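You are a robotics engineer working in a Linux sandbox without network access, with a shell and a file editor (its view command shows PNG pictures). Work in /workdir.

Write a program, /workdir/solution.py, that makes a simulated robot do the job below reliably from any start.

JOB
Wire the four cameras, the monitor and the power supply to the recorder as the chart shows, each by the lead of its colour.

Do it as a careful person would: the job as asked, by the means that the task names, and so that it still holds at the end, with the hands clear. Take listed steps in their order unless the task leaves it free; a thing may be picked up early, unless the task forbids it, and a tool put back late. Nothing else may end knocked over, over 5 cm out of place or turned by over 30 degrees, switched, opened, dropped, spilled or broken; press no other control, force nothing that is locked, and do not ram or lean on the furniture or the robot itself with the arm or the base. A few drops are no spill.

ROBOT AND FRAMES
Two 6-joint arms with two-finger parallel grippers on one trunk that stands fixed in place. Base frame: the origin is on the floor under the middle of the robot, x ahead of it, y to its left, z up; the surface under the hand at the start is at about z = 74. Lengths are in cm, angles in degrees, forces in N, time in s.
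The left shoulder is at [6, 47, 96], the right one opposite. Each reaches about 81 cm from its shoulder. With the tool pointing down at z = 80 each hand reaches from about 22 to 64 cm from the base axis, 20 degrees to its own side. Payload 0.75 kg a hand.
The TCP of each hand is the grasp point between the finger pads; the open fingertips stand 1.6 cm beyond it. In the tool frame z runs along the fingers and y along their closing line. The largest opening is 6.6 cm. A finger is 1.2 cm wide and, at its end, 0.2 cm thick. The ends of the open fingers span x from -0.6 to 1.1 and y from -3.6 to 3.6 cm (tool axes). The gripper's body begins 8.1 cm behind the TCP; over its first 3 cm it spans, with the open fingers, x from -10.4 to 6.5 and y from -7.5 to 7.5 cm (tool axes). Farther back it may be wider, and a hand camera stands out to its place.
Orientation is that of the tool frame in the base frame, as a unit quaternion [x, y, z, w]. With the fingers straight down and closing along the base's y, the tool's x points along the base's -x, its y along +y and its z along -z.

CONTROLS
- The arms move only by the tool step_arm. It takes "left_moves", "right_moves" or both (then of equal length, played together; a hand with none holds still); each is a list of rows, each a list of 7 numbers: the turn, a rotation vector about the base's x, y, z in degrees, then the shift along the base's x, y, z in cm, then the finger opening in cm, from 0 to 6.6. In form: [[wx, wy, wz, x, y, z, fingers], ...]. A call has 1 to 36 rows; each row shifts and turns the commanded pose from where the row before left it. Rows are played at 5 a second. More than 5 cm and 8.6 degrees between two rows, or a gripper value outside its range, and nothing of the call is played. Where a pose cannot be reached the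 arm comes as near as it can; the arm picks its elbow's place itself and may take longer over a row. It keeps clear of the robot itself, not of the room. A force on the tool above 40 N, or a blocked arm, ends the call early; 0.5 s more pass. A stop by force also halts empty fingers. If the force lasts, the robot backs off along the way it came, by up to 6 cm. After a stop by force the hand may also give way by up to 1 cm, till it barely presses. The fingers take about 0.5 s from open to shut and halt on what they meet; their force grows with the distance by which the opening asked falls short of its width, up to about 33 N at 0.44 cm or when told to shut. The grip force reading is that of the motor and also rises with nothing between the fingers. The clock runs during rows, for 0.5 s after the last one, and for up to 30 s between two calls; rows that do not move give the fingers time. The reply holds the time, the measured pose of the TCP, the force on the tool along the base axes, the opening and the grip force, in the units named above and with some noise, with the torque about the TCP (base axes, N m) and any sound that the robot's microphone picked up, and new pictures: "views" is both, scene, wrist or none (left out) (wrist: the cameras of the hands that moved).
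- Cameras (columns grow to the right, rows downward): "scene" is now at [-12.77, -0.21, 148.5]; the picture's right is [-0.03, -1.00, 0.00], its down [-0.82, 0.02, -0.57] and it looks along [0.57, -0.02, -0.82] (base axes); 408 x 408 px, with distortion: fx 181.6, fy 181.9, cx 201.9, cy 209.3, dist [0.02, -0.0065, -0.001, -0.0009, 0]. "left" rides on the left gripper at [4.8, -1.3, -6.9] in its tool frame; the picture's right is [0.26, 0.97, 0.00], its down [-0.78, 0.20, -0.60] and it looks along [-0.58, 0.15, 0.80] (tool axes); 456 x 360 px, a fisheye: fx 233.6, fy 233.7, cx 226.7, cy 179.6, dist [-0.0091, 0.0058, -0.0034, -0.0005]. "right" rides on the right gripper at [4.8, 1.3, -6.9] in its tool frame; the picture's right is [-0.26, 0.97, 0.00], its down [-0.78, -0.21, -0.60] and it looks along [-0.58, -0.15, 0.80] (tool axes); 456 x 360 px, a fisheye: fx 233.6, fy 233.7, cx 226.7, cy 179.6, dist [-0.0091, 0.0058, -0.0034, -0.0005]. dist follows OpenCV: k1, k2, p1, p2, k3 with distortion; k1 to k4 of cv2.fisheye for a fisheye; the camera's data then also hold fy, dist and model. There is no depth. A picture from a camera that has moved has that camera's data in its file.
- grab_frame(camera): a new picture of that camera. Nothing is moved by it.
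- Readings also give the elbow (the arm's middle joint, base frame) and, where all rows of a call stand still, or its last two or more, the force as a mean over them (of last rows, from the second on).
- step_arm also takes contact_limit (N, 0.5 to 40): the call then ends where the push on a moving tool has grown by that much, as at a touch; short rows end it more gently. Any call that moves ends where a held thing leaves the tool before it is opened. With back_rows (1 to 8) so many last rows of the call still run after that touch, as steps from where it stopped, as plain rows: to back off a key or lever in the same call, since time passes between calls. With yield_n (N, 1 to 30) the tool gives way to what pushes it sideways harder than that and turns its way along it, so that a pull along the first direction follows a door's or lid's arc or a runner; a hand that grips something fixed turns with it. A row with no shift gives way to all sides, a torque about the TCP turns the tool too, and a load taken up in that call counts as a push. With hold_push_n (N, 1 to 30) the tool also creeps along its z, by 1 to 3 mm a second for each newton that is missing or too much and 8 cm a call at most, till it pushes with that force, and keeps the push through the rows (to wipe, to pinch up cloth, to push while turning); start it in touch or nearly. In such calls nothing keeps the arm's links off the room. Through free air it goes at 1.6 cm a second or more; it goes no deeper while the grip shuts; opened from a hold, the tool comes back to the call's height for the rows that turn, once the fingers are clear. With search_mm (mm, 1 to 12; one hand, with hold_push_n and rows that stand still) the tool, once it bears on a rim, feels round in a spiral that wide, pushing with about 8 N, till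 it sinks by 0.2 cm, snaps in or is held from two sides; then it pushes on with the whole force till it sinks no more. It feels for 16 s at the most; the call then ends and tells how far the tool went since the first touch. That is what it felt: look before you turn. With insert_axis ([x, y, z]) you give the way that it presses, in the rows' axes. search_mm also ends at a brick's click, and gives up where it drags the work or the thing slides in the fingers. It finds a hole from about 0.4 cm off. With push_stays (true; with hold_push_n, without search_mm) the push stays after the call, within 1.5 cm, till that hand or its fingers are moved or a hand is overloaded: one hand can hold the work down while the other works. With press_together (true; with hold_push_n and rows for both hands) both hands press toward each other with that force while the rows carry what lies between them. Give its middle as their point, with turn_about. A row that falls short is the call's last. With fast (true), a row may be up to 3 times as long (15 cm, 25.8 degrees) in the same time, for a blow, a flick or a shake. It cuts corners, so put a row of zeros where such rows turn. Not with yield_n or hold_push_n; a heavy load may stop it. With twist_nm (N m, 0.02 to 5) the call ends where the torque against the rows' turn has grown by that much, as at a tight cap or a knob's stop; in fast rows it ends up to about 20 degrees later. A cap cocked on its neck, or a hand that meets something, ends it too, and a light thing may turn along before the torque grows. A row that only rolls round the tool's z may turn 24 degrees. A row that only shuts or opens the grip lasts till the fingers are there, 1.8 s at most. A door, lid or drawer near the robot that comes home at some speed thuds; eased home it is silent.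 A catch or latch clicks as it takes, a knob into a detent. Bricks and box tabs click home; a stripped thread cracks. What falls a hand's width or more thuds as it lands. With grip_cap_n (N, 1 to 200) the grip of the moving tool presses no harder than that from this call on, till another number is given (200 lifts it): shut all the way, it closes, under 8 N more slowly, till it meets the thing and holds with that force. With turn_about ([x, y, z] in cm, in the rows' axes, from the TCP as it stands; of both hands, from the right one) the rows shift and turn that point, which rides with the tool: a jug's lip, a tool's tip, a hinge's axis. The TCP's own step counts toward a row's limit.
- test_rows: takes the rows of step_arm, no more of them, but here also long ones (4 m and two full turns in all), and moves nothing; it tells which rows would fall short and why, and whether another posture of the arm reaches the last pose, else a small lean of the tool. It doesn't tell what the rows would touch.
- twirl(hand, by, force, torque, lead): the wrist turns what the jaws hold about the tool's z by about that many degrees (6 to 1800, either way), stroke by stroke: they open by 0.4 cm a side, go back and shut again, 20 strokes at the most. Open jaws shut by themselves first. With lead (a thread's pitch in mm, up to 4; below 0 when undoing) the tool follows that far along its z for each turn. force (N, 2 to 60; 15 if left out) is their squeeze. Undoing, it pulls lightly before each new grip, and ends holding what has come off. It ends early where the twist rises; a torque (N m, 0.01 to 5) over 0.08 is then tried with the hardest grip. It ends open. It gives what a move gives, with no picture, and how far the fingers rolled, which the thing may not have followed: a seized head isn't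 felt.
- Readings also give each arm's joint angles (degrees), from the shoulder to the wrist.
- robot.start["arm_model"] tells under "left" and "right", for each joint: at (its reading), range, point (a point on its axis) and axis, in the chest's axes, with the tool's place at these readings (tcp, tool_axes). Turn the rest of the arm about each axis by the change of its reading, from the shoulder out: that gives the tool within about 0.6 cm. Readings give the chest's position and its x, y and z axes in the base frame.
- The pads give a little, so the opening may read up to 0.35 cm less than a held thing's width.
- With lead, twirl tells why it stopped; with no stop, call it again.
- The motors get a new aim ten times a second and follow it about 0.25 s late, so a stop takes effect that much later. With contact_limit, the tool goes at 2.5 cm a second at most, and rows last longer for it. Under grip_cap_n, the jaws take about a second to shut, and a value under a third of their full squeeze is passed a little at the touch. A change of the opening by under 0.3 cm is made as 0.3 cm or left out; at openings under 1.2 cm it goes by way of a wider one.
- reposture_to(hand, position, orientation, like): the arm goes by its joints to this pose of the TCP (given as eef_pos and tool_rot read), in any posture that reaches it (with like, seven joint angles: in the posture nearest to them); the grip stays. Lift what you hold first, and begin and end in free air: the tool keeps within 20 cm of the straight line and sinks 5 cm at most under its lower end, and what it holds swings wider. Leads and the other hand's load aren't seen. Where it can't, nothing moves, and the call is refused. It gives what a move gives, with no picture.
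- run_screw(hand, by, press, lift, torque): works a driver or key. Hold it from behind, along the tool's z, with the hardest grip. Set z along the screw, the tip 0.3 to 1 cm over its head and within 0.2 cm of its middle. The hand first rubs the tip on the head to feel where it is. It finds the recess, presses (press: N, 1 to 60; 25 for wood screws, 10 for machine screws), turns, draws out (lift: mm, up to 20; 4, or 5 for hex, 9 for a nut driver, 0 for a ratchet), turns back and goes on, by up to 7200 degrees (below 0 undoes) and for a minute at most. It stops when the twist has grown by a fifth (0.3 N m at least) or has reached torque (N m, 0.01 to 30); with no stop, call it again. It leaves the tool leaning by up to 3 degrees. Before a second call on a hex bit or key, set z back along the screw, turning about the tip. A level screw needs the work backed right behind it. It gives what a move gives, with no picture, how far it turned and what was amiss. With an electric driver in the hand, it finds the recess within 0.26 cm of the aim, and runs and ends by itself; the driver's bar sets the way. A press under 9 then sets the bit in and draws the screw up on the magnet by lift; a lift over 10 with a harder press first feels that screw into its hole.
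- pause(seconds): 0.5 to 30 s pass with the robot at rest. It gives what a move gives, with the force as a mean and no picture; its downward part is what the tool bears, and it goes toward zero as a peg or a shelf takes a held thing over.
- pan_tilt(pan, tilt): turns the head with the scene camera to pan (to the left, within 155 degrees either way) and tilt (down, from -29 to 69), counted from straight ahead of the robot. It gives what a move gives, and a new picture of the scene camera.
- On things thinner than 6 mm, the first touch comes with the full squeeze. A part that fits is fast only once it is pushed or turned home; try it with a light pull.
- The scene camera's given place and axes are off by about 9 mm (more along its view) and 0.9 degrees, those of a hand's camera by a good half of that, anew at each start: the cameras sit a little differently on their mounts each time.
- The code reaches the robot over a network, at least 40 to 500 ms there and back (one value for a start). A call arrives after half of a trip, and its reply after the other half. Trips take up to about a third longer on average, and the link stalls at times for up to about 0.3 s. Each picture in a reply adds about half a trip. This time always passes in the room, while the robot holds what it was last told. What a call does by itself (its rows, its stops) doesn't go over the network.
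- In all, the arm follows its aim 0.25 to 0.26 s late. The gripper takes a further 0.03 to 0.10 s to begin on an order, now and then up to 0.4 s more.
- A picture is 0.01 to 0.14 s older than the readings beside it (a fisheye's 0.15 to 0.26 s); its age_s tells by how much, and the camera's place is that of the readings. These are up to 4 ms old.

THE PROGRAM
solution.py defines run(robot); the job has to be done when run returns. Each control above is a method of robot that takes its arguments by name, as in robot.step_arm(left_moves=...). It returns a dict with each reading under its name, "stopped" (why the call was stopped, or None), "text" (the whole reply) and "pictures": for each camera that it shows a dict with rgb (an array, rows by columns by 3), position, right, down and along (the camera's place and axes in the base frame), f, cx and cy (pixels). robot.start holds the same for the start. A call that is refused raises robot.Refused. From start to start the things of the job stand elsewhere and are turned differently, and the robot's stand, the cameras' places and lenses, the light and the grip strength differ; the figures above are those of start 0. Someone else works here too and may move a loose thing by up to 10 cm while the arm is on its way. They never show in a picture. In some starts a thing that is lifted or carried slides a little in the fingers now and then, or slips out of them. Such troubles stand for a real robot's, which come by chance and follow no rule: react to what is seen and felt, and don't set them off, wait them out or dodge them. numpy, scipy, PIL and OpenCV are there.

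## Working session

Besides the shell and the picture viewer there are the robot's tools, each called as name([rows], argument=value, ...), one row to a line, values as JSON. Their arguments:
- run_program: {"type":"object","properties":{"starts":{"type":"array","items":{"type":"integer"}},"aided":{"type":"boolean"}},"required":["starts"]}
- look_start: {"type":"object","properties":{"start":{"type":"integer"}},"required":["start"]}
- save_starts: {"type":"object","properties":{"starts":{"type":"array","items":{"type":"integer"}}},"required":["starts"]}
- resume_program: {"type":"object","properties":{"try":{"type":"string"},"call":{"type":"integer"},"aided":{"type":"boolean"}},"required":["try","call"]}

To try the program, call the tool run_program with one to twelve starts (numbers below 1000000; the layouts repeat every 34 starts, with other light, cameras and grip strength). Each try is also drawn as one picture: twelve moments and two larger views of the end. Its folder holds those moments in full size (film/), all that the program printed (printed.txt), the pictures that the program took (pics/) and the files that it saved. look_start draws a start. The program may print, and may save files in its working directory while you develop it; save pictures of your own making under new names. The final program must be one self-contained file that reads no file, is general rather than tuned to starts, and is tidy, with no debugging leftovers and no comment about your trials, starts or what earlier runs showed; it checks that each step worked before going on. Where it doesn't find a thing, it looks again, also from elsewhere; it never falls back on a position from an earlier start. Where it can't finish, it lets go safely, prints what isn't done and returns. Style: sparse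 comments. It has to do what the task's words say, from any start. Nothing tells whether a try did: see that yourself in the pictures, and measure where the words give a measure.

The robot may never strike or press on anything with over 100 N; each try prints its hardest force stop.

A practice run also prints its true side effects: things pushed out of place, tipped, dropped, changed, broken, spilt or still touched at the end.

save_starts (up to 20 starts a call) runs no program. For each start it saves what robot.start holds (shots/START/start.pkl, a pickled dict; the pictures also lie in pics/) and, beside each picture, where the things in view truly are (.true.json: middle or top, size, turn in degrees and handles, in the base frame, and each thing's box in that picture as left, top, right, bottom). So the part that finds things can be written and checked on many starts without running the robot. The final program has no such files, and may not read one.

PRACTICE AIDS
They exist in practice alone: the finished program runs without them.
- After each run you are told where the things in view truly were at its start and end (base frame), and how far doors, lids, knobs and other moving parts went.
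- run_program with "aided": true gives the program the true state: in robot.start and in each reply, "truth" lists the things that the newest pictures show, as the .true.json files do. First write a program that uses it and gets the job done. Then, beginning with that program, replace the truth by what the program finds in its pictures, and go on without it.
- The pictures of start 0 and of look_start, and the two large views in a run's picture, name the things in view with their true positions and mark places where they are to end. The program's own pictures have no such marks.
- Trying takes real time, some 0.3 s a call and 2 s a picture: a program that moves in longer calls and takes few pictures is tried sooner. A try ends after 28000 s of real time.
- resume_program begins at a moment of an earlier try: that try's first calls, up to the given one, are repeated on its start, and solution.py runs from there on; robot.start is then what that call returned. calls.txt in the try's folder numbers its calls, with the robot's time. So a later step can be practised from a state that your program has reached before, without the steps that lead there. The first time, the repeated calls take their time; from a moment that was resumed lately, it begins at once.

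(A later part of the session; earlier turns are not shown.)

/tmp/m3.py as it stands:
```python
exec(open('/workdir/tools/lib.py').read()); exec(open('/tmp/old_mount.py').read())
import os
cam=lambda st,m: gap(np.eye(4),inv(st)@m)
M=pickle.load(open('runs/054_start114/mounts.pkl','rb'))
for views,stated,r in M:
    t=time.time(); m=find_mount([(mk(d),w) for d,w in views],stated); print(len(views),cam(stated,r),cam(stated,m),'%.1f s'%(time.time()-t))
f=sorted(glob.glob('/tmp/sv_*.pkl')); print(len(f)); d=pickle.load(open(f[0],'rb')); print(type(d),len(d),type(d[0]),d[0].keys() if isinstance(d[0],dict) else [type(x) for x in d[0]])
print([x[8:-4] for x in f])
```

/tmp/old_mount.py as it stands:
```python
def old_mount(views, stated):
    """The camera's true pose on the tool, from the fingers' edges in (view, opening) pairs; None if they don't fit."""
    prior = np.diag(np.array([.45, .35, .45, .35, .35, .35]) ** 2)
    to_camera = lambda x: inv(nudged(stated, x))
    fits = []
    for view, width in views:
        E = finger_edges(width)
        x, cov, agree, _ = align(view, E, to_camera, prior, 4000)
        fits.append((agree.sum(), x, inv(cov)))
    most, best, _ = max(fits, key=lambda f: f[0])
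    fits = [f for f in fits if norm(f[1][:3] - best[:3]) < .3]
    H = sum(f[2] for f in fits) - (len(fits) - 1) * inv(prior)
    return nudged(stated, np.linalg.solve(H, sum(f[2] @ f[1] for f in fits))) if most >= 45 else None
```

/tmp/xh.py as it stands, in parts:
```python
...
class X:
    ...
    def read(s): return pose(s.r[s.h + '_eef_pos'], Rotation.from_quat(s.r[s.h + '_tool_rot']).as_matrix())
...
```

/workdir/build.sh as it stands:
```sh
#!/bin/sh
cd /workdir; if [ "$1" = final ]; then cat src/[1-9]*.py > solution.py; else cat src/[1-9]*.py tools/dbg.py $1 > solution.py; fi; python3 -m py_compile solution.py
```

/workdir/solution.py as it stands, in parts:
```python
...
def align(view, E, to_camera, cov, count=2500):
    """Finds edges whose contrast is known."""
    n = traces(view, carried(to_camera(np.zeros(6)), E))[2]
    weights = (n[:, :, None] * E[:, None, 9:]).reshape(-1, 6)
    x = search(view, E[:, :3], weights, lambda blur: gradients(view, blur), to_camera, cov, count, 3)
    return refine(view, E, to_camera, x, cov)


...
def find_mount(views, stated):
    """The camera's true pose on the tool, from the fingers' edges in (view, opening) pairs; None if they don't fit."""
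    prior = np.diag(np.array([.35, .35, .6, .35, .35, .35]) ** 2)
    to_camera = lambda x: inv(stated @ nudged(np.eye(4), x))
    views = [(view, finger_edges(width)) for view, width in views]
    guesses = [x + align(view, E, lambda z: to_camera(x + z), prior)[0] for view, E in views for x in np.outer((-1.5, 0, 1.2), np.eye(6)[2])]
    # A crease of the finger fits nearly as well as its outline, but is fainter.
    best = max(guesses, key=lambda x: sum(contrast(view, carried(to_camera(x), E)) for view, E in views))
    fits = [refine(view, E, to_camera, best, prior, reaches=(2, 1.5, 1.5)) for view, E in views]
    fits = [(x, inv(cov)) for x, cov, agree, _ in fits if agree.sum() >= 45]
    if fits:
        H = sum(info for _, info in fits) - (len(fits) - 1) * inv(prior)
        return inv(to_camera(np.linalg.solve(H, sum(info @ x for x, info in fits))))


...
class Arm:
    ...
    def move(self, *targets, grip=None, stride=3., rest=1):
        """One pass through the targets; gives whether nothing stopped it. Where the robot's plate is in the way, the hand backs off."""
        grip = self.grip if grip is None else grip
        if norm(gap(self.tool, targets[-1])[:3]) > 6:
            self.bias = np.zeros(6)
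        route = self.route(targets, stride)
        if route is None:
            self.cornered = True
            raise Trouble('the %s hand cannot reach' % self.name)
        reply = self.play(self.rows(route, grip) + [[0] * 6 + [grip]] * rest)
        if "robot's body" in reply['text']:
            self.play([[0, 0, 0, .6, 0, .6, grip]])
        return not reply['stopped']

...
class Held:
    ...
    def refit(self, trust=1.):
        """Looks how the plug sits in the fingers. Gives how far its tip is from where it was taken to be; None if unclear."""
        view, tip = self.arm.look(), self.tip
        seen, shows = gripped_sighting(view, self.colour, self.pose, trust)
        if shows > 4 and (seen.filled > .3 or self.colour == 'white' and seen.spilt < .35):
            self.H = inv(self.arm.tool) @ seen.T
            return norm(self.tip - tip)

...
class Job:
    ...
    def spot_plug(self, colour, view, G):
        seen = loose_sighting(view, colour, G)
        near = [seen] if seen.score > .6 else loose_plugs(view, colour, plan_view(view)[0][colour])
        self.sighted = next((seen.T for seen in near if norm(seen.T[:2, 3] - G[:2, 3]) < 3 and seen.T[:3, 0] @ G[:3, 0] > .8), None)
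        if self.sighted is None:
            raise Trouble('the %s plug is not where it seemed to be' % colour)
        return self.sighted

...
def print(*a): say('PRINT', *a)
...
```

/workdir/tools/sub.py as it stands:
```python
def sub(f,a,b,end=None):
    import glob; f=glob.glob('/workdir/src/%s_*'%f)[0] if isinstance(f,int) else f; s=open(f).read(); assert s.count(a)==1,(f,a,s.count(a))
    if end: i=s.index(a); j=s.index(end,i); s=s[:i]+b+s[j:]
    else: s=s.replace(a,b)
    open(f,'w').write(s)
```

run_program(starts=[142,176,167,113,112,18,14,11,20,24,27,33], aided=true)

```text
start 142: the program ran to its end; ended at 874 s after 502 calls; force stops 3, the hardest at 40 N; side effects: none; picture: runs/056_start142/film.png
truly, at the start (base frame, cm): green network lead middle [22.0, -4.8, 74.3]; green network plug middle [19.7, 17.3, 74.6], turned 6.0 degrees; green network plug middle [24.4, -26.9, 74.6], turned -174.0 degrees; white video lead middle [25.1, 4.5, 74.3]; white video plug middle [25.1, 26.5, 74.6], turned 0.0 degrees; white video plug middle [25.1, -17.6, 74.6], turned 180.0 degrees; red network lead middle [28.8, -1.2, 74.3]; red network plug middle [28.9, 21.1, 74.6], turned 0.0 degrees; red network plug middle [28.6, -23.4, 74.6], turned 180.0 degrees; blue network lead middle [36.7, -7.3, 74.3]; blue network plug middle [30.9, 14.2, 74.6], turned 11.0 degrees; blue network plug middle [42.7, -28.7, 74.6], turned -167.0 degrees; black power lead middle [34.5, -12.7, 74.4]; black power plug middle [34.7, 9.3, 74.7], turned -5.0 degrees; black power plug middle [37.0, -34.5, 74.6], turned -172.0 degrees; yellow network lead middle [35.8, 5.8, 74.5]
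truly, at the end (base frame, cm): green network lead middle [32.3, 10.7, 76.5]; green network plug middle [43.7, 15.0, 77.8], turned -91.0 degrees; green network plug middle [43.7, 3.9, 77.8], turned -91.0 degrees; white video lead middle [33.9, 20.1, 76.2]; white video plug middle [43.6, 31.0, 77.8], turned -90.0 degrees; white video plug middle [43.5, 8.0, 77.8], turned -92.0 degrees; red network lead middle [33.3, 11.5, 75.8]; red network plug middle [43.7, 22.5, 77.8], turned -90.0 degrees; red network plug middle [43.7, 0.3, 77.8], turned -92.0 degrees; blue network lead middle [34.6, -14.8, 76.0]; blue network plug middle [43.7, -3.3, 77.8], turned -92.0 degrees; black power lead middle [33.4, -22.3, 76.3]; black power plug middle [43.4, -11.0, 77.7], turned 72.0 degrees; black power plug middle [43.5, -34.0, 77.7], turned 148.0 degrees; yellow network lead middle [32.1, -12.1, 75.7]; yellow network plug middle [43.6, -6.9, 77.8], turned -91.0 degrees
seated 12 missing [] troubles 2 shifts 4 cpu 92

start 176: the program ran to its end; ended at 1026 s after 510 calls; force stops 7, the hardest at 40 N; side effects: none; picture: runs/056_start176/film.png
truly, at the start (base frame, cm): green network lead middle [22.0, -4.8, 74.3]; green network plug middle [19.7, 17.4, 74.6], turned 6.0 degrees; green network plug middle [24.4, -26.9, 74.6], turned -174.0 degrees; white video lead middle [25.1, 4.5, 74.3]; white video plug middle [25.1, 26.6, 74.6], turned 0.0 degrees; white video plug middle [25.1, -17.6, 74.6], turned 180.0 degrees; red network lead middle [28.8, -1.2, 74.3]; red network plug middle [28.9, 21.1, 74.6], turned 0.0 degrees; red network plug middle [28.6, -23.4, 74.6], turned 180.0 degrees; blue network lead middle [36.7, -7.3, 74.3];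 blue network plug middle [30.9, 14.2, 74.6], turned 11.0 degrees; blue network plug middle [42.7, -28.7, 74.6], turned -167.0 degrees; black power lead middle [34.5, -12.6, 74.4]; black power plug middle [34.7, 9.3, 74.7], turned -5.0 degrees; black power plug middle [37.0, -34.4, 74.6], turned -172.0 degrees; yellow network lead middle [35.8, 5.8, 74.5]
truly, at the end (base frame, cm): green network lead middle [32.2, 10.1, 76.1]; green network plug middle [43.7, 15.0, 77.8], turned -91.0 degrees; white video lead middle [33.3, 19.5, 75.9]; white video plug middle [43.5, 30.9, 77.7], turned -88.0 degrees; white video plug middle [43.5, 7.9, 77.8], turned -91.0 degrees; red network lead middle [33.2, 11.0, 75.8]; red network plug middle [43.7, 22.4, 77.8], turned -88.0 degrees; blue network lead middle [34.8, -16.6, 75.8]; black power lead middle [33.7, -22.8, 75.8]; black power plug middle [43.4, -34.0, 77.7], turned -90.0 degrees; yellow network lead middle [32.6, -10.7, 75.7]; speed dome box middle [33.3, 62.3, 72.0], turned -93.0 degrees
seated 12 missing [] troubles 2 shifts 3 cpu 75

start 167: the program ran to its end; ended at 1257 s after 743 calls; force stops 10, the hardest at 53 N; side effects: none; picture: runs/056_start167/film.png
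truly, at the start (base frame, cm): green network lead middle [26.2, 6.8, 74.3]; green network plug middle [26.8, 29.0, 74.6], turned -2.0 degrees; green network plug middle [25.8, -15.5, 74.6], turned 179.0 degrees; white video lead middle [27.2, 20.2, 74.8]; white video plug middle [32.3, 41.5, 74.6], turned -14.0 degrees; white video plug middle [20.2, 0.2, 72.3], turned 153.0 degrees; red network lead middle [33.6, 10.2, 74.3]; red network plug middle [39.2, 31.6, 74.6], turned -23.0 degrees; red network plug middle [30.2, -11.8, 74.6], turned 170.0 degrees; blue network lead middle [48.6, 5.3, 74.4]; blue network plug middle [45.7, 27.3, 74.7], turned 12.0 degrees; blue network plug middle [48.7, -16.9, 74.6], turned 175.0 degrees; black power lead middle [47.1, 15.1, 74.3]; black power plug middle [45.8, 37.1, 74.6], turned 6.0 degrees; black power plug middle [46.3, -7.0, 74.6], turned 174.0 degrees; yellow network lead middle [36.4, 25.3, 74.5]
truly, at the end (base frame, cm): green network lead middle [38.9, 20.7, 76.0]; green network plug middle [48.7, 30.0, 77.8], turned -89.0 degrees; green network plug middle [48.7, 18.8, 77.8], turned -88.0 degrees; white video lead middle [39.0, 34.2, 76.4]; white video plug middle [48.5, 46.1, 77.8], turned -92.0 degrees; white video plug middle [48.5, 22.9, 77.8], turned -90.0 degrees; red network lead middle [39.5, 23.6, 76.0]; red network plug middle [48.7, 37.4, 77.8], turned -88.0 degrees; red network plug middle [48.7, 15.2, 77.7], turned -88.0 degrees; blue network lead middle [38.7, 2.5, 75.8]; blue network plug middle [48.7, 11.8, 77.8], turned -92.0 degrees; blue network plug middle [48.7, -10.4, 77.8], turned -92.0 degrees; black power lead middle [38.5, -6.8, 76.1]; black power plug middle [48.4, 4.1, 77.8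], turned 72.0 degrees; black power plug middle [48.5, -19.0, 77.9], turned -91.0 degrees; yellow network lead middle [40.2, 1.3, 77.1]
seated 12 missing [] troubles 7 shifts 10 cpu 129

start 113: the program ran to its end; ended at 755 s after 407 calls; force stops 1, the hardest at 40 N; side effects: none; picture: runs/056_start113/film.png
truly, at the start (base frame, cm): green network lead middle [26.6, -6.6, 74.3]; green network plug middle [27.6, 15.6, 74.6], turned -2.0 degrees; green network plug middle [25.6, -28.8, 74.6], turned 177.0 degrees; white video lead middle [30.0, 5.4, 74.3]; white video plug middle [30.0, 27.4, 74.6], turned 0.0 degrees; white video plug middle [30.2, -16.7, 74.6], turned -178.0 degrees; red network lead middle [35.3, -15.7, 74.3]; red network plug middle [34.3, 5.8, 74.6], turned 18.0 degrees; red network plug middle [29.0, -36.6, 74.6], turned 156.0 degrees; blue network lead middle [36.6, -3.7, 74.5]; blue network plug middle [32.6, 17.8, 74.6], turned -2.0 degrees; blue network plug middle [46.7, -23.1, 74.7], turned -142.0 degrees; black power lead middle [39.0, -16.5, 74.3]; black power plug middle [41.6, 5.4, 74.6], turned -7.0 degrees; black power plug middle [36.5, -38.5, 74.6], turned 173.0 degrees; yellow network lead middle [43.8, -1.1, 74.3]
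truly, at the end (base frame, cm): green network lead middle [37.2, 5.0, 75.9]; green network plug middle [48.7, 10.0, 77.8], turned -91.0 degrees; green network plug middle [48.7, -1.2, 77.8], turned -88.0 degrees; white video lead middle [38.3, 14.7, 76.3]; white video plug middle [48.5, 26.0, 77.7], turned -90.0 degrees; white video plug middle [48.5, 2.9, 77.8], turned -92.0 degrees; red network lead middle [38.3, 6.1, 75.8]; red network plug middle [48.7, 17.5, 77.8], turned -91.0 degrees; red network plug middle [48.7, -4.8, 77.8], turned -88.0 degrees; blue network lead middle [38.2, -19.5, 75.9]; blue network plug middle [48.7, -8.3, 77.8], turned -90.0 degrees; blue network plug middle [48.7, -30.5, 77.8], turned -90.0 degrees; black power lead middle [38.1, -26.8, 75.9]; black power plug middle [48.5, -15.9, 77.9], turned -89.0 degrees; black power plug middle [48.4, -39.0, 77.7], turned -91.0 degrees; yellow network lead middle [38.0, -21.1, 76.2]
seated 12 missing [] troubles 0 shifts 1 cpu 75

start 112: the program ran to its end; ended at 962 s after 530 calls; force stops 1, the hardest at 40 N; side effects: none; picture: runs/056_start112/film.png
truly, at the start (base frame, cm): green network lead middle [25.2, 3.2, 74.3]; green network plug middle [25.9, 25.4, 74.6], turned -2.0 degrees; green network plug middle [24.5, -19.0, 74.6], turned 178.0 degrees; white video lead middle [30.5, 4.3, 74.4]; white video plug middle [30.1, 26.3, 74.6], turned 0.0 degrees; white video plug middle [31.9, -17.8, 74.7], turned -175.0 degrees; red network lead middle [41.7, -10.4, 74.3]; red network plug middle [41.6, 11.9, 74.6], turned 0.0 degrees; red network plug middle [41.6, -32.6, 74.6], turned -180.0 degrees; blue network lead middle [32.3, -6.0, 74.3];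 blue network plug middle [35.4, 16.1, 74.6], turned -8.0 degrees; blue network plug middle [29.2, -28.0, 74.6], turned 172.0 degrees; black power lead middle [48.3, -5.7, 74.3]; black power plug middle [47.8, 16.4, 74.6], turned 3.0 degrees; black power plug middle [48.2, -27.8, 74.6], turned -180.0 degrees; yellow network lead middle [46.6, 9.0, 74.4]
truly, at the end (base frame, cm): green network lead middle [37.2, 10.5, 76.0]; green network plug middle [48.7, 15.1, 77.8], turned -92.0 degrees; green network plug middle [48.7, 4.0, 77.8], turned -92.0 degrees; white video lead middle [38.4, 19.5, 75.8]; white video plug middle [48.5, 31.0, 77.7], turned -89.0 degrees; white video plug middle [48.5, 7.9, 77.8], turned -90.0 degrees; red network lead middle [39.4, 8.7, 76.4]; red network plug middle [48.7, 22.4, 77.8], turned -88.0 degrees; red network plug middle [48.6, 0.2, 77.7], turned -87.0 degrees; blue network lead middle [38.5, -13.0, 76.2]; blue network plug middle [48.7, -3.3, 77.8], turned -91.0 degrees; blue network plug middle [48.7, -25.5, 77.8], turned -91.0 degrees; black power lead middle [40.1, -18.7, 76.6]; black power plug middle [48.5, -10.8, 77.8], turned -92.0 degrees; black power plug middle [48.5, -33.9, 77.8], turned -93.0 degrees; yellow network lead middle [39.3, -8.6, 75.9]
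seated 12 missing [] troubles 3 shifts 6 cpu 90

start 18: the program ran to its end; ended at 1068 s after 520 calls; force stops 4, the hardest at 57 N; side effects: none; picture: runs/056_start18/film.png
truly, at the start (base frame, cm): green network lead middle [21.4, 1.5, 74.3]; green network plug middle [22.5, 23.7, 74.6], turned -3.0 degrees; green network plug middle [20.3, -20.7, 74.6], turned 177.0 degrees; white video lead middle [25.3, 12.6, 74.3]; white video plug middle [25.2, 34.7, 74.6], turned 0.0 degrees; white video plug middle [25.3, -9.4, 74.6], turned -180.0 degrees; red network lead middle [30.3, 11.7, 74.3]; red network plug middle [31.2, 33.9, 74.6], turned -2.0 degrees; red network plug middle [29.3, -10.6, 74.6], turned 178.0 degrees; blue network lead middle [36.1, -8.2, 74.3]; blue network plug middle [33.0, 13.8, 74.6], turned 8.0 degrees; blue network plug middle [39.3, -30.2, 74.6], turned -172.0 degrees; black power lead middle [42.2, -5.6, 74.3]; black power plug middle [40.9, 16.4, 74.6], turned 4.0 degrees; black power plug middle [43.7, -27.6, 74.6], turned -176.0 degrees; yellow network lead middle [39.1, 9.5, 74.3]
truly, at the end (base frame, cm): green network lead middle [32.2, 15.4, 75.9]; green network plug middle [43.7, 20.0, 77.8], turned -91.0 degrees; green network plug middle [43.7, 8.9, 77.8], turned -91.0 degrees; white video lead middle [33.4, 24.7, 75.8]; white video plug middle [43.6, 36.0, 77.8], turned -90.0 degrees; white video plug middle [43.5, 12.9, 77.8], turned -91.0 degrees; red network lead middle [33.5, 15.0, 75.8]; red network plug middle [43.7, 27.4, 77.8], turned -89.0 degrees; red network plug middle [43.7, 5.2, 77.8], turned -89.0 degrees; blue network lead middle [34.8, -6.0, 76.5]; blue network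 plug middle [43.7, 1.8, 77.8], turned -92.0 degrees; blue network plug middle [43.7, -20.5, 77.8], turned -92.0 degrees; black power lead middle [33.2, -17.8, 75.9]; black power plug middle [43.5, -5.9, 77.8], turned -89.0 degrees; yellow network lead middle [34.3, -2.4, 76.2]; yellow network plug middle [43.7, -1.8, 77.8], turned -92.0 degrees
seated 12 missing [] troubles 4 shifts 4 cpu 79

start 14: the program ran to its end; ended at 810 s after 450 calls; force stops 3, the hardest at 50 N; side effects: none; picture: runs/056_start14/film.png
truly, at the start (base frame, cm): green network lead middle [25.1, -4.7, 74.3]; green network plug middle [24.4, 17.5, 74.6], turned 2.0 degrees; green network plug middle [25.9, -26.9, 74.6], turned -178.0 degrees; white video lead middle [30.1, -0.5, 74.3]; white video plug middle [30.1, 21.5, 74.6], turned 0.0 degrees; white video plug middle [30.1, -22.6, 74.6], turned 180.0 degrees; red network lead middle [38.8, 5.3, 74.4]; red network plug middle [36.8, 27.5, 74.6], turned 5.0 degrees; red network plug middle [41.8, -16.6, 74.6], turned -169.0 degrees; blue network lead middle [34.3, -9.0, 74.3]; blue network plug middle [35.6, 13.2, 74.8], turned -2.0 degrees; blue network plug middle [32.5, -31.1, 74.6], turned 176.0 degrees; black power lead middle [35.9, -18.0, 74.5]; black power plug middle [42.5, 2.8, 74.7], turned -28.0 degrees; black power plug middle [33.0, -39.8, 74.6], turned 173.0 degrees; yellow network lead middle [40.9, -1.1, 74.3]
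truly, at the end (base frame, cm): green network lead middle [37.2, 5.1, 76.0]; green network plug middle [48.7, 10.0, 77.8], turned -92.0 degrees; white video lead middle [38.3, 14.8, 75.8]; white video plug middle [48.5, 26.0, 77.8], turned -90.0 degrees; white video plug middle [48.5, 3.0, 77.8], turned -93.0 degrees; red network lead middle [40.4, 2.3, 76.7]; red network plug middle [48.7, 17.5, 77.8], turned -90.0 degrees; blue network lead middle [38.1, -19.8, 75.8]; blue network plug middle [48.7, -30.5, 77.8], turned -90.0 degrees; black power lead middle [38.2, -28.0, 76.5]; black power plug middle [48.6, -39.0, 77.8], turned -90.0 degrees; yellow network lead middle [37.0, -17.2, 76.0]; speed dome box middle [38.3, 57.3, 72.0], turned -93.0 degrees
seated 12 missing [] troubles 4 shifts 2 cpu 89

start 11: the program ran to its end; ended at 1543 s after 772 calls; force stops 7, the hardest at 46 N; side effects: none; picture: runs/056_start11/film.png
truly, at the start (base frame, cm): green network lead middle [26.6, -6.6, 74.3]; green network plug middle [27.6, 15.6, 74.6], turned -2.0 degrees; green network plug middle [25.6, -28.8, 74.6], turned 177.0 degrees; white video lead middle [30.0, 5.4, 74.3]; white video plug middle [30.0, 27.4, 74.6], turned 0.0 degrees; white video plug middle [30.2, -16.7, 74.6], turned -178.0 degrees; red network lead middle [35.3, -15.7, 74.3]; red network plug middle [34.3, 5.8, 74.6], turned 18.0 degrees; red network plug middle [29.0, -36.6, 74.6], turned 156.0 degrees; blue network lead middle [36.6, -3.7, 74.5]; blue network plug middle [32.6, 17.8, 74.6], turned -2.0 degrees; blue network plug middle [46.7, -23.1, 74.7], turned -142.0 degrees; black power lead middle [39.0, -16.5, 74.3]; black power plug middle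 [41.6, 5.4, 74.6], turned -7.0 degrees; black power plug middle [36.5, -38.5, 74.6], turned 173.0 degrees; yellow network lead middle [43.8, -1.1, 74.3]
truly, at the end (base frame, cm): green network lead middle [40.8, -1.9, 77.0]; green network plug middle [48.7, 9.9, 77.8], turned -88.0 degrees; green network plug middle [48.7, -1.2, 77.8], turned -88.0 degrees; white video lead middle [40.1, 10.7, 77.2]; white video plug middle [48.4, 25.9, 77.7], turned -88.0 degrees; white video plug middle [48.5, 2.8, 77.8], turned -89.0 degrees; red network lead middle [40.0, 2.9, 76.6]; red network plug middle [48.7, 17.5, 77.8], turned -90.0 degrees; red network plug middle [48.6, -4.7, 77.7], turned -91.0 degrees; blue network lead middle [38.1, -20.0, 76.0]; blue network plug middle [48.7, -8.4, 77.7], turned -89.0 degrees; blue network plug middle [48.7, -30.5, 77.8], turned -91.0 degrees; black power lead middle [38.1, -27.8, 75.9]; black power plug middle [48.5, -16.0, 77.8], turned -89.0 degrees; black power plug middle [48.5, -39.0, 77.7], turned -91.0 degrees; yellow network lead middle [37.1, -16.6, 75.9]
seated 12 missing [] troubles 9 shifts 6 cpu 186

start 20: the program ran to its end; ended at 1016 s after 493 calls; force stops 4, the hardest at 43 N; side effects: none; picture: runs/056_start20/film.png
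truly, at the start (base frame, cm): green network lead middle [20.3, 5.9, 74.3]; green network plug middle [20.5, 28.2, 74.6], turned 0.0 degrees; green network plug middle [20.2, -16.3, 74.6], turned 180.0 degrees; white video lead middle [25.1, 4.5, 74.3]; white video plug middle [25.1, 26.6, 74.6], turned 0.0 degrees; white video plug middle [25.1, -17.6, 74.6], turned 180.0 degrees; red network lead middle [28.2, -2.6, 74.3]; red network plug middle [28.8, 19.7, 74.6], turned -2.0 degrees; red network plug middle [27.5, -24.8, 74.6], turned 178.0 degrees; blue network lead middle [33.0, -2.6, 74.3]; blue network plug middle [32.6, 19.7, 74.6], turned 1.0 degrees; blue network plug middle [33.5, -24.8, 74.6], turned -179.0 degrees; black power lead middle [39.5, -14.1, 74.3]; black power plug middle [41.7, 7.8, 74.6], turned -3.0 degrees; black power plug middle [37.9, -36.1, 74.6], turned 178.0 degrees; yellow network lead middle [40.4, -1.2, 74.4]
truly, at the end (base frame, cm): green network lead middle [32.2, 10.3, 75.9]; green network plug middle [43.7, 15.0, 77.8], turned -92.0 degrees; green network plug middle [43.7, 3.9, 77.8], turned -90.0 degrees; white video lead middle [33.2, 19.8, 76.3]; white video plug middle [43.5, 31.0, 77.8], turned -90.0 degrees; white video plug middle [43.5, 8.0, 77.7], turned -93.0 degrees; red network lead middle [34.9, 7.5, 76.1]; red network plug middle [43.7, 22.4, 77.8], turned -88.0 degrees; red network plug middle [43.7, 0.2, 77.8], turned -88.0 degrees; blue network lead middle [33.6, -13.3, 75.7]; blue network plug middle [43.7, -3.3, 77.9], turned -89.0 degrees; blue network plug middle [43.7, -25.5, 77.8], turned -90.0 degrees; black power lead middle [33.1, -22.6, 75.9]; black power plug middle [43.5, -11.0, 77.8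], turned -88.0 degrees; black power plug middle [43.5, -34.0, 77.7], turned -91.0 degrees; yellow network lead middle [32.8, -10.1, 76.1]
seated 12 missing [] troubles 3 shifts 4 cpu 97

start 24: the program ran to its end; ended at 813 s after 410 calls; force stops 1, the hardest at 40 N; side effects: none; picture: runs/056_start24/film.png
truly, at the start (base frame, cm): green network lead middle [27.4, -13.3, 74.3]; green network plug middle [25.2, 8.8, 74.6], turned 6.0 degrees; green network plug middle [29.9, -35.4, 74.6], turned -175.0 degrees; white video lead middle [29.5, 2.3, 74.4]; white video plug middle [28.6, 24.3, 74.6], turned 1.0 degrees; white video plug middle [32.6, -19.5, 74.7], turned -165.0 degrees; red network lead middle [31.9, -4.1, 74.3]; red network plug middle [32.9, 18.2, 74.6], turned -3.0 degrees; red network plug middle [30.8, -26.3, 74.6], turned 177.0 degrees; blue network lead middle [36.9, -1.8, 74.3]; blue network plug middle [36.1, 20.4, 74.6], turned 2.0 degrees; blue network plug middle [37.7, -24.1, 74.6], turned -178.0 degrees; black power lead middle [47.8, -18.5, 74.3]; black power plug middle [48.9, 3.5, 74.6], turned -3.0 degrees; black power plug middle [46.8, -40.6, 74.6], turned 177.0 degrees; yellow network lead middle [43.8, -10.2, 74.3]
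truly, at the end (base frame, cm): green network lead middle [37.2, 5.1, 76.0]; green network plug middle [48.7, 10.0, 77.8], turned -91.0 degrees; green network plug middle [48.7, -1.2, 77.9], turned -88.0 degrees; white video lead middle [38.3, 14.7, 75.9]; white video plug middle [48.5, 26.0, 77.7], turned -90.0 degrees; white video plug middle [48.5, 3.0, 77.8], turned -92.0 degrees; red network lead middle [38.3, 6.2, 75.8]; red network plug middle [48.7, 17.5, 77.8], turned -90.0 degrees; red network plug middle [48.7, -4.7, 77.8], turned -90.0 degrees; blue network lead middle [38.1, -19.8, 76.1]; blue network plug middle [48.7, -8.3, 77.7], turned -89.0 degrees; blue network plug middle [48.7, -30.5, 77.8], turned -89.0 degrees; black power lead middle [38.1, -27.8, 76.0]; black power plug middle [48.5, -39.0, 77.7], turned -90.0 degrees; yellow network lead middle [37.6, -15.1, 75.9]; yellow network plug middle [48.7, -11.9, 77.8], turned -91.0 degrees
seated 12 missing [] troubles 0 shifts 1 cpu 79

start 27: the program ran to its end; ended at 714 s after 410 calls; force stops 0; side effects: none; picture: runs/056_start27/film.png
truly, at the start (base frame, cm): green network lead middle [28.9, -6.6, 74.4]; green network plug middle [26.6, 15.4, 74.6], turned 5.0 degrees; green network plug middle [29.6, -28.7, 74.6], turned 177.0 degrees; white video lead middle [29.0, 5.6, 74.4]; white video plug middle [28.6, 27.6, 74.6], turned 1.0 degrees; white video plug middle [30.8, -16.3, 75.1], turned -169.0 degrees; red network lead middle [32.6, -8.6, 74.3]; red network plug middle [32.7, 13.7, 74.6], turned 0.0 degrees; red network plug middle [32.4, -30.8, 74.6], turned 180.0 degrees; blue network lead middle [37.7, -6.9, 74.3]; blue network plug middle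 [37.3, 15.4, 74.6], turned 1.0 degrees; blue network plug middle [38.0, -29.1, 74.6], turned -179.0 degrees; black power lead middle [41.3, -17.0, 74.3]; black power plug middle [41.9, 5.1, 74.6], turned -1.0 degrees; black power plug middle [40.9, -39.0, 74.6], turned 179.0 degrees; yellow network lead middle [45.1, 5.5, 74.3]
truly, at the end (base frame, cm): green network lead middle [37.2, 5.1, 75.9]; green network plug middle [48.7, 10.1, 77.8], turned -92.0 degrees; green network plug middle [48.7, -1.2, 77.8], turned -88.0 degrees; white video lead middle [38.3, 14.6, 76.4]; white video plug middle [48.5, 26.0, 77.8], turned -90.0 degrees; white video plug middle [48.5, 2.9, 77.9], turned -90.0 degrees; red network lead middle [38.3, 6.1, 75.9]; red network plug middle [48.7, 17.5, 77.8], turned -90.0 degrees; red network plug middle [48.6, -4.8, 77.8], turned -88.0 degrees; blue network lead middle [38.1, -19.8, 75.8]; blue network plug middle [48.7, -8.3, 77.8], turned -90.0 degrees; blue network plug middle [48.6, -30.5, 77.8], turned -89.0 degrees; black power lead middle [38.1, -26.8, 75.9]; black power plug middle [48.6, -15.9, 77.8], turned -90.0 degrees; black power plug middle [48.5, -39.0, 77.7], turned -91.0 degrees; yellow network lead middle [38.0, -21.1, 76.3]
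seated 12 missing [] troubles 1 shifts 0 cpu 64

start 33: the program ran to its end; ended at 776 s after 421 calls; force stops 9, the hardest at 57 N; side effects: none; picture: runs/056_start33/film.png
truly, at the start (base frame, cm): green network lead middle [21.1, 10.0, 74.3]; green network plug middle [20.9, 32.2, 74.6], turned 1.0 degrees; green network plug middle [21.3, -12.3, 74.6], turned -179.0 degrees; white video lead middle [36.6, 22.1, 74.4]; white video plug middle [31.8, 43.6, 74.6], turned 13.0 degrees; white video plug middle [41.3, 0.5, 75.2], turned -168.0 degrees; red network lead middle [25.8, 17.4, 74.3]; red network plug middle [26.7, 39.7, 74.6], turned -2.0 degrees; red network plug middle [24.8, -4.8, 74.6], turned 178.0 degrees; blue network lead middle [39.7, 3.6, 74.4]; blue network plug middle [35.0, 24.6, 74.7], turned 29.0 degrees; blue network plug middle [39.8, -18.5, 74.6], turned -179.0 degrees; black power lead middle [37.1, 3.9, 74.6]; black power plug middle [38.9, 25.8, 74.8], turned -8.0 degrees; black power plug middle [37.1, -18.1, 74.6], turned -179.0 degrees; yellow network lead middle [40.9, 15.3, 74.4]
truly, at the end (base frame, cm): green network lead middle [34.6, 19.5, 76.9]; green network plug middle [43.7, 30.0, 77.8], turned -89.0 degrees; green network plug middle [43.7, 18.8, 77.8], turned -88.0 degrees; white video lead middle [33.1, 34.1, 76.4]; white video plug middle [43.5, 45.9, 77.8], turned 92.0 degrees; white video plug middle [43.5, 22.9, 77.8], turned 89.0 degrees; red network lead middle [33.2, 26.2, 75.7]; red network plug middle [43.7, 37.5, 77.8], turned -90.0 degrees; red network plug middle [43.7, 15.3, 77.8], turned -91.0 degrees; blue network lead middle [33.2, 0.8, 75.9]; blue network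 plug middle [43.7, 11.7, 77.8], turned -91.0 degrees; blue network plug middle [43.7, -10.5, 77.8], turned -91.0 degrees; black power lead middle [33.1, -7.6, 76.0]; black power plug middle [43.5, 4.1, 77.8], turned -89.0 degrees; black power plug middle [43.4, -19.0, 77.7], turned -91.0 degrees; yellow network lead middle [32.4, 3.7, 75.8]
seated 12 missing [] troubles 1 shifts 2 cpu 54
```

```bash
cd /workdir && ./build.sh final && cp solution.py backup/final_056.py && wc solution.py && awk 'length>140' solution.py | wc -l && grep -n '#' solution.py | grep -v -- '-----' && grep -n -i -E 'trial|earlier|debug|truth|pickle|open\(|start [0-9]|print\(' solution.py; python3 - <<'EOF'
import ast,re,collections
s=open('/workdir/solution.py').read(); t=ast.parse(s)
words=collections.Counter(re.findall(r'[A-Za-z_]\w*',s))
names=set()
for n in ast.walk(t):
    if isinstance(n,(ast.FunctionDef,ast.ClassDef)): names.add(n.name)
    if isinstance(n,ast.Name) and isinstance(n.ctx,ast.Store): names.add(n.id)
    if isinstance(n,ast.Attribute) and isinstance(n.ctx,ast.Store): names.add(n.attr)
print('once:',[n for n in names if words[n]<2])
loads={n.attr for n in ast.walk(t) if isinstance(n,ast.Attribute) and isinstance(n.ctx,ast.Load)}
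print('attrs never read:',{n.attr for n in ast.walk(t) if isinstance(n,ast.Attribute) and isinstance(n.ctx,ast.Store)}-loads)
for f in ast.walk(t):
    if isinstance(f,ast.FunctionDef):
        st={n.id for n in ast.walk(f) if isinstance(n,ast.Name) and isinstance(n.ctx,ast.Store)}|{a.arg for a in f.args.args}
        ld={n.id for n in ast.walk(f) if isinstance(n,ast.Name) and isinstance(n.ctx,ast.Load)}
        if st-ld-{'_','self'}: print(f.name,st-ld-{'_','self'})
EOF
for s in 11 167 18 176 33; do echo "--- $s"; grep -E '!!| shift |plug_in|pop|thud' runs/056_start$s/trace.txt | sed -E 's/^ *[0-9]+ +//; s/plug_in \(held [0-9.]+ (.*) (False|True)\) -> None/OK \1/; s/ -> None//; s/\(<[^)]*\)//; s/plug_in \(held[^)]*\)//; s/\[[^]]*\]//; s/<[^>]*>//; s/ +/ /g; s/ in the fingers//; s/ where it seemed to be/ there/' | cut -c1-70 | tr '\n' ';'; echo; done
```

```text
 1648 11286 83027 solution.py
1
121:# An edge model has a row per sample: point, tangent, normal, and the mix of colours that rises along the normal.
281:# Convex pieces of the finger on the tool's +y side, measured from its pad.
285:# The whole hand, roughly: a finger's two outer edges, the rails with the camera, and the box round the body.
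401:    # A crease of the finger fits nearly as well as its outline, but is fainter.
435:# A plug's frame lies in the middle of its boot, x towards the tip, y across its broad side.
684:# x, y to the hand's side, z, pitch, opening
754:        # The robot keeps the hand as it reads it off its own plate; the true hand has to stay off as well.
1095:            # It is drawn far along the table, or the part that still hangs would pull it back.
1145:# force, and the yaw and rise by which the plug is rocked
1159:        # A grip wider than the boot holds it askew.
1230:        # Swaying frees the joints' friction, and the tip then creeps away from the shoulder.
1245:        # The hole's lead-in has pivoted the plug between the fingers by as much as the hand is off in height.
1273:        self.entered = {}  # the ports in which a plug was left, and whether it snapped
1289:    # ---- finding plugs
1354:    # ---- handling
1460:            # Pulling on would draw other plugs out; letting go frees a cord that hangs on the fingers.
698:        print(trouble)
1648:    print('not connected: ' + ', '.join(missing) if missing else 'all twelve plugs are home')
once: ['run']
attrs never read: set()
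--- 11
84 OK CAM D;135 OK CAM A;170 shift (black supply);219 OK supply;268 OK 48 V;325 OK monitor;453 !! the white plug does not go into VIDEO;506 OK VIDEO;525 !! take the red plug is not there;545 !! take the red plug is not there;581 shift (red CH 2);622 OK CH 2;680 OK CH 3;734 OK CAM C;766 shift (yellow CH 4);793 !! the yellow lead is caught;837 !! the yellow lead is caught;889 shift (yellow CH 4);912 . heard: pop stopped in row 14 (right hand): the force on the tool;912 !! the yellow lead is caught;947 !! the yellow lead is caught;992 shift (yellow CH 4);1020 !! the yellow plug sits badly;1080 OK CAM B;1149 !! the green plug sits badly;1190 OK CH 1;1295 OK CH 4;1352 shift (white VIDEO);1509 OK VIDEO;
--- 167
53 shift (white None VIDEO);97 OK monitor;131 shift (yellow CAM C);181 OK CAM C;213 !! the yellow plug sits badly;271 OK CH 4;319 OK CAM B;367 OK CAM A;399 !! the red plug sits badly;437 OK CH 2;481 OK CH 1;533 OK VIDEO;567 shift (blue CAM D);608 OK CAM D;631 . heard: pop ;637 !! the blue plug slipped out;683 OK CH 3;717 shift (black supply);767 OK supply;815 shift (black 48 V);839 shift (black 48 V);857 !! pick (black ) the grip on the black plug is 0.00 cm wide;877 !! the black plug sits badly;902 shift (black 48 V);917 !! pick (black ) the grip on the black plug is 1.23 cm wide;938 !! shift (black 48 V) the grip on the black lead is 0.00 cm wide;966 shift (black 48 V);1032 shift (black 48 V);1069 OK 48 V;1127 OK VIDEO;1200 . heard: pop ;1226 OK supply;
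--- 18
54 !! take there is no room for the hand;80 shift (black supply);124 OK supply;199 OK 48 V;223 !! take there is no room for the hand;250 shift (blue CAM D);301 OK CAM D;365 OK CH 3;422 OK CAM C;476 OK CH 4;534 OK CAM A;576 !! the red plug sits badly;626 OK CH 2;667 shift (green CAM B);714 OK CAM B;773 OK monitor;891 OK VIDEO;932 shift (green CH 1);961 !! pick (green ) the grip on the green plug is 1.59 cm wide;1028 OK CH 1;
--- 176
85 OK CAM D;140 OK CH 3;195 OK supply;254 OK 48 V;295 !! pick (yellow ) the grip on the yellow plug is 0.00 cm wide;364 OK CAM C;400 shift (yellow CH 4);451 OK CH 4;503 OK CAM A;563 OK monitor;712 !! the white plug sits badly;760 OK VIDEO;822 OK CH 2;865 shift (green CAM B);906 OK CAM B;942 shift (green CH 1);988 OK CH 1;
--- 33
78 OK CAM C;126 OK CH 4;185 OK CAM B;243 OK CAM A;300 OK CH 2;333 !! shift (green CH 1) the grip on the green lead is 0.00 cm wide;370 shift (green CH 1);410 OK CH 1;460 OK CAM D;516 OK supply;578 OK 48 V;633 OK monitor;688 OK VIDEO;740 OK CH 3;
```

```bash
cd /workdir && awk 'length>140' solution.py; python3 - <<'EOF'
exec(open('tools/sub.py').read())
sub(5, "gives whether nothing stopped it. Where the robot's plate is in the way, the hand backs off.", "gives whether nothing stopped it. At the robot's own plate the hand backs off.")
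sub(3, '''    guesses = [x + align(view, E, lambda z: to_camera(x + z), prior)[0] for view, E in views for x in np.outer((-1.5, 0, 1.2), np.eye(6)[2])]
''', '''    seeds = np.outer((-1.5, 0, 1.2), np.eye(6)[2])
    guesses = [x + align(view, E, lambda z: to_camera(x + z), prior)[0] for view, E in views for x in seeds]
''')
EOF
./build.sh final && awk 'length>140' solution.py | wc -l && python3 /tmp/m3.py 2>&1 | head -4 && cp solution.py backup/final_057.py && md5sum solution.py
```

```text
    guesses = [x + align(view, E, lambda z: to_camera(x + z), prior)[0] for view, E in views for x in np.outer((-1.5, 0, 1.2), np.eye(6)[2])]
0
2 [ 0.44  0.07 -1.01  0.11 -0.43  0.93] [ 0.1   0.25 -1.78  0.17  0.25 -0.04] 0.5 s
3 [ 0.23  0.03 -1.01 -0.11  0.44  0.73] [ 0.1   0.27 -1.77  0.26  0.23 -0.06] 0.8 s
2 [ 0.29  0.05 -0.12  0.11 -0.27  0.09] [ 0.29  0.05 -0.12  0.11 -0.27  0.1 ] 0.5 s
3 [ 0.27  0.06 -0.11  0.18 -0.13  0.1 ] [ 0.27  0.07 -0.11  0.18 -0.13  0.1 ] 0.8 s
54bdd18b91a4304c0b9c59c6e90a8358  solution.py
```

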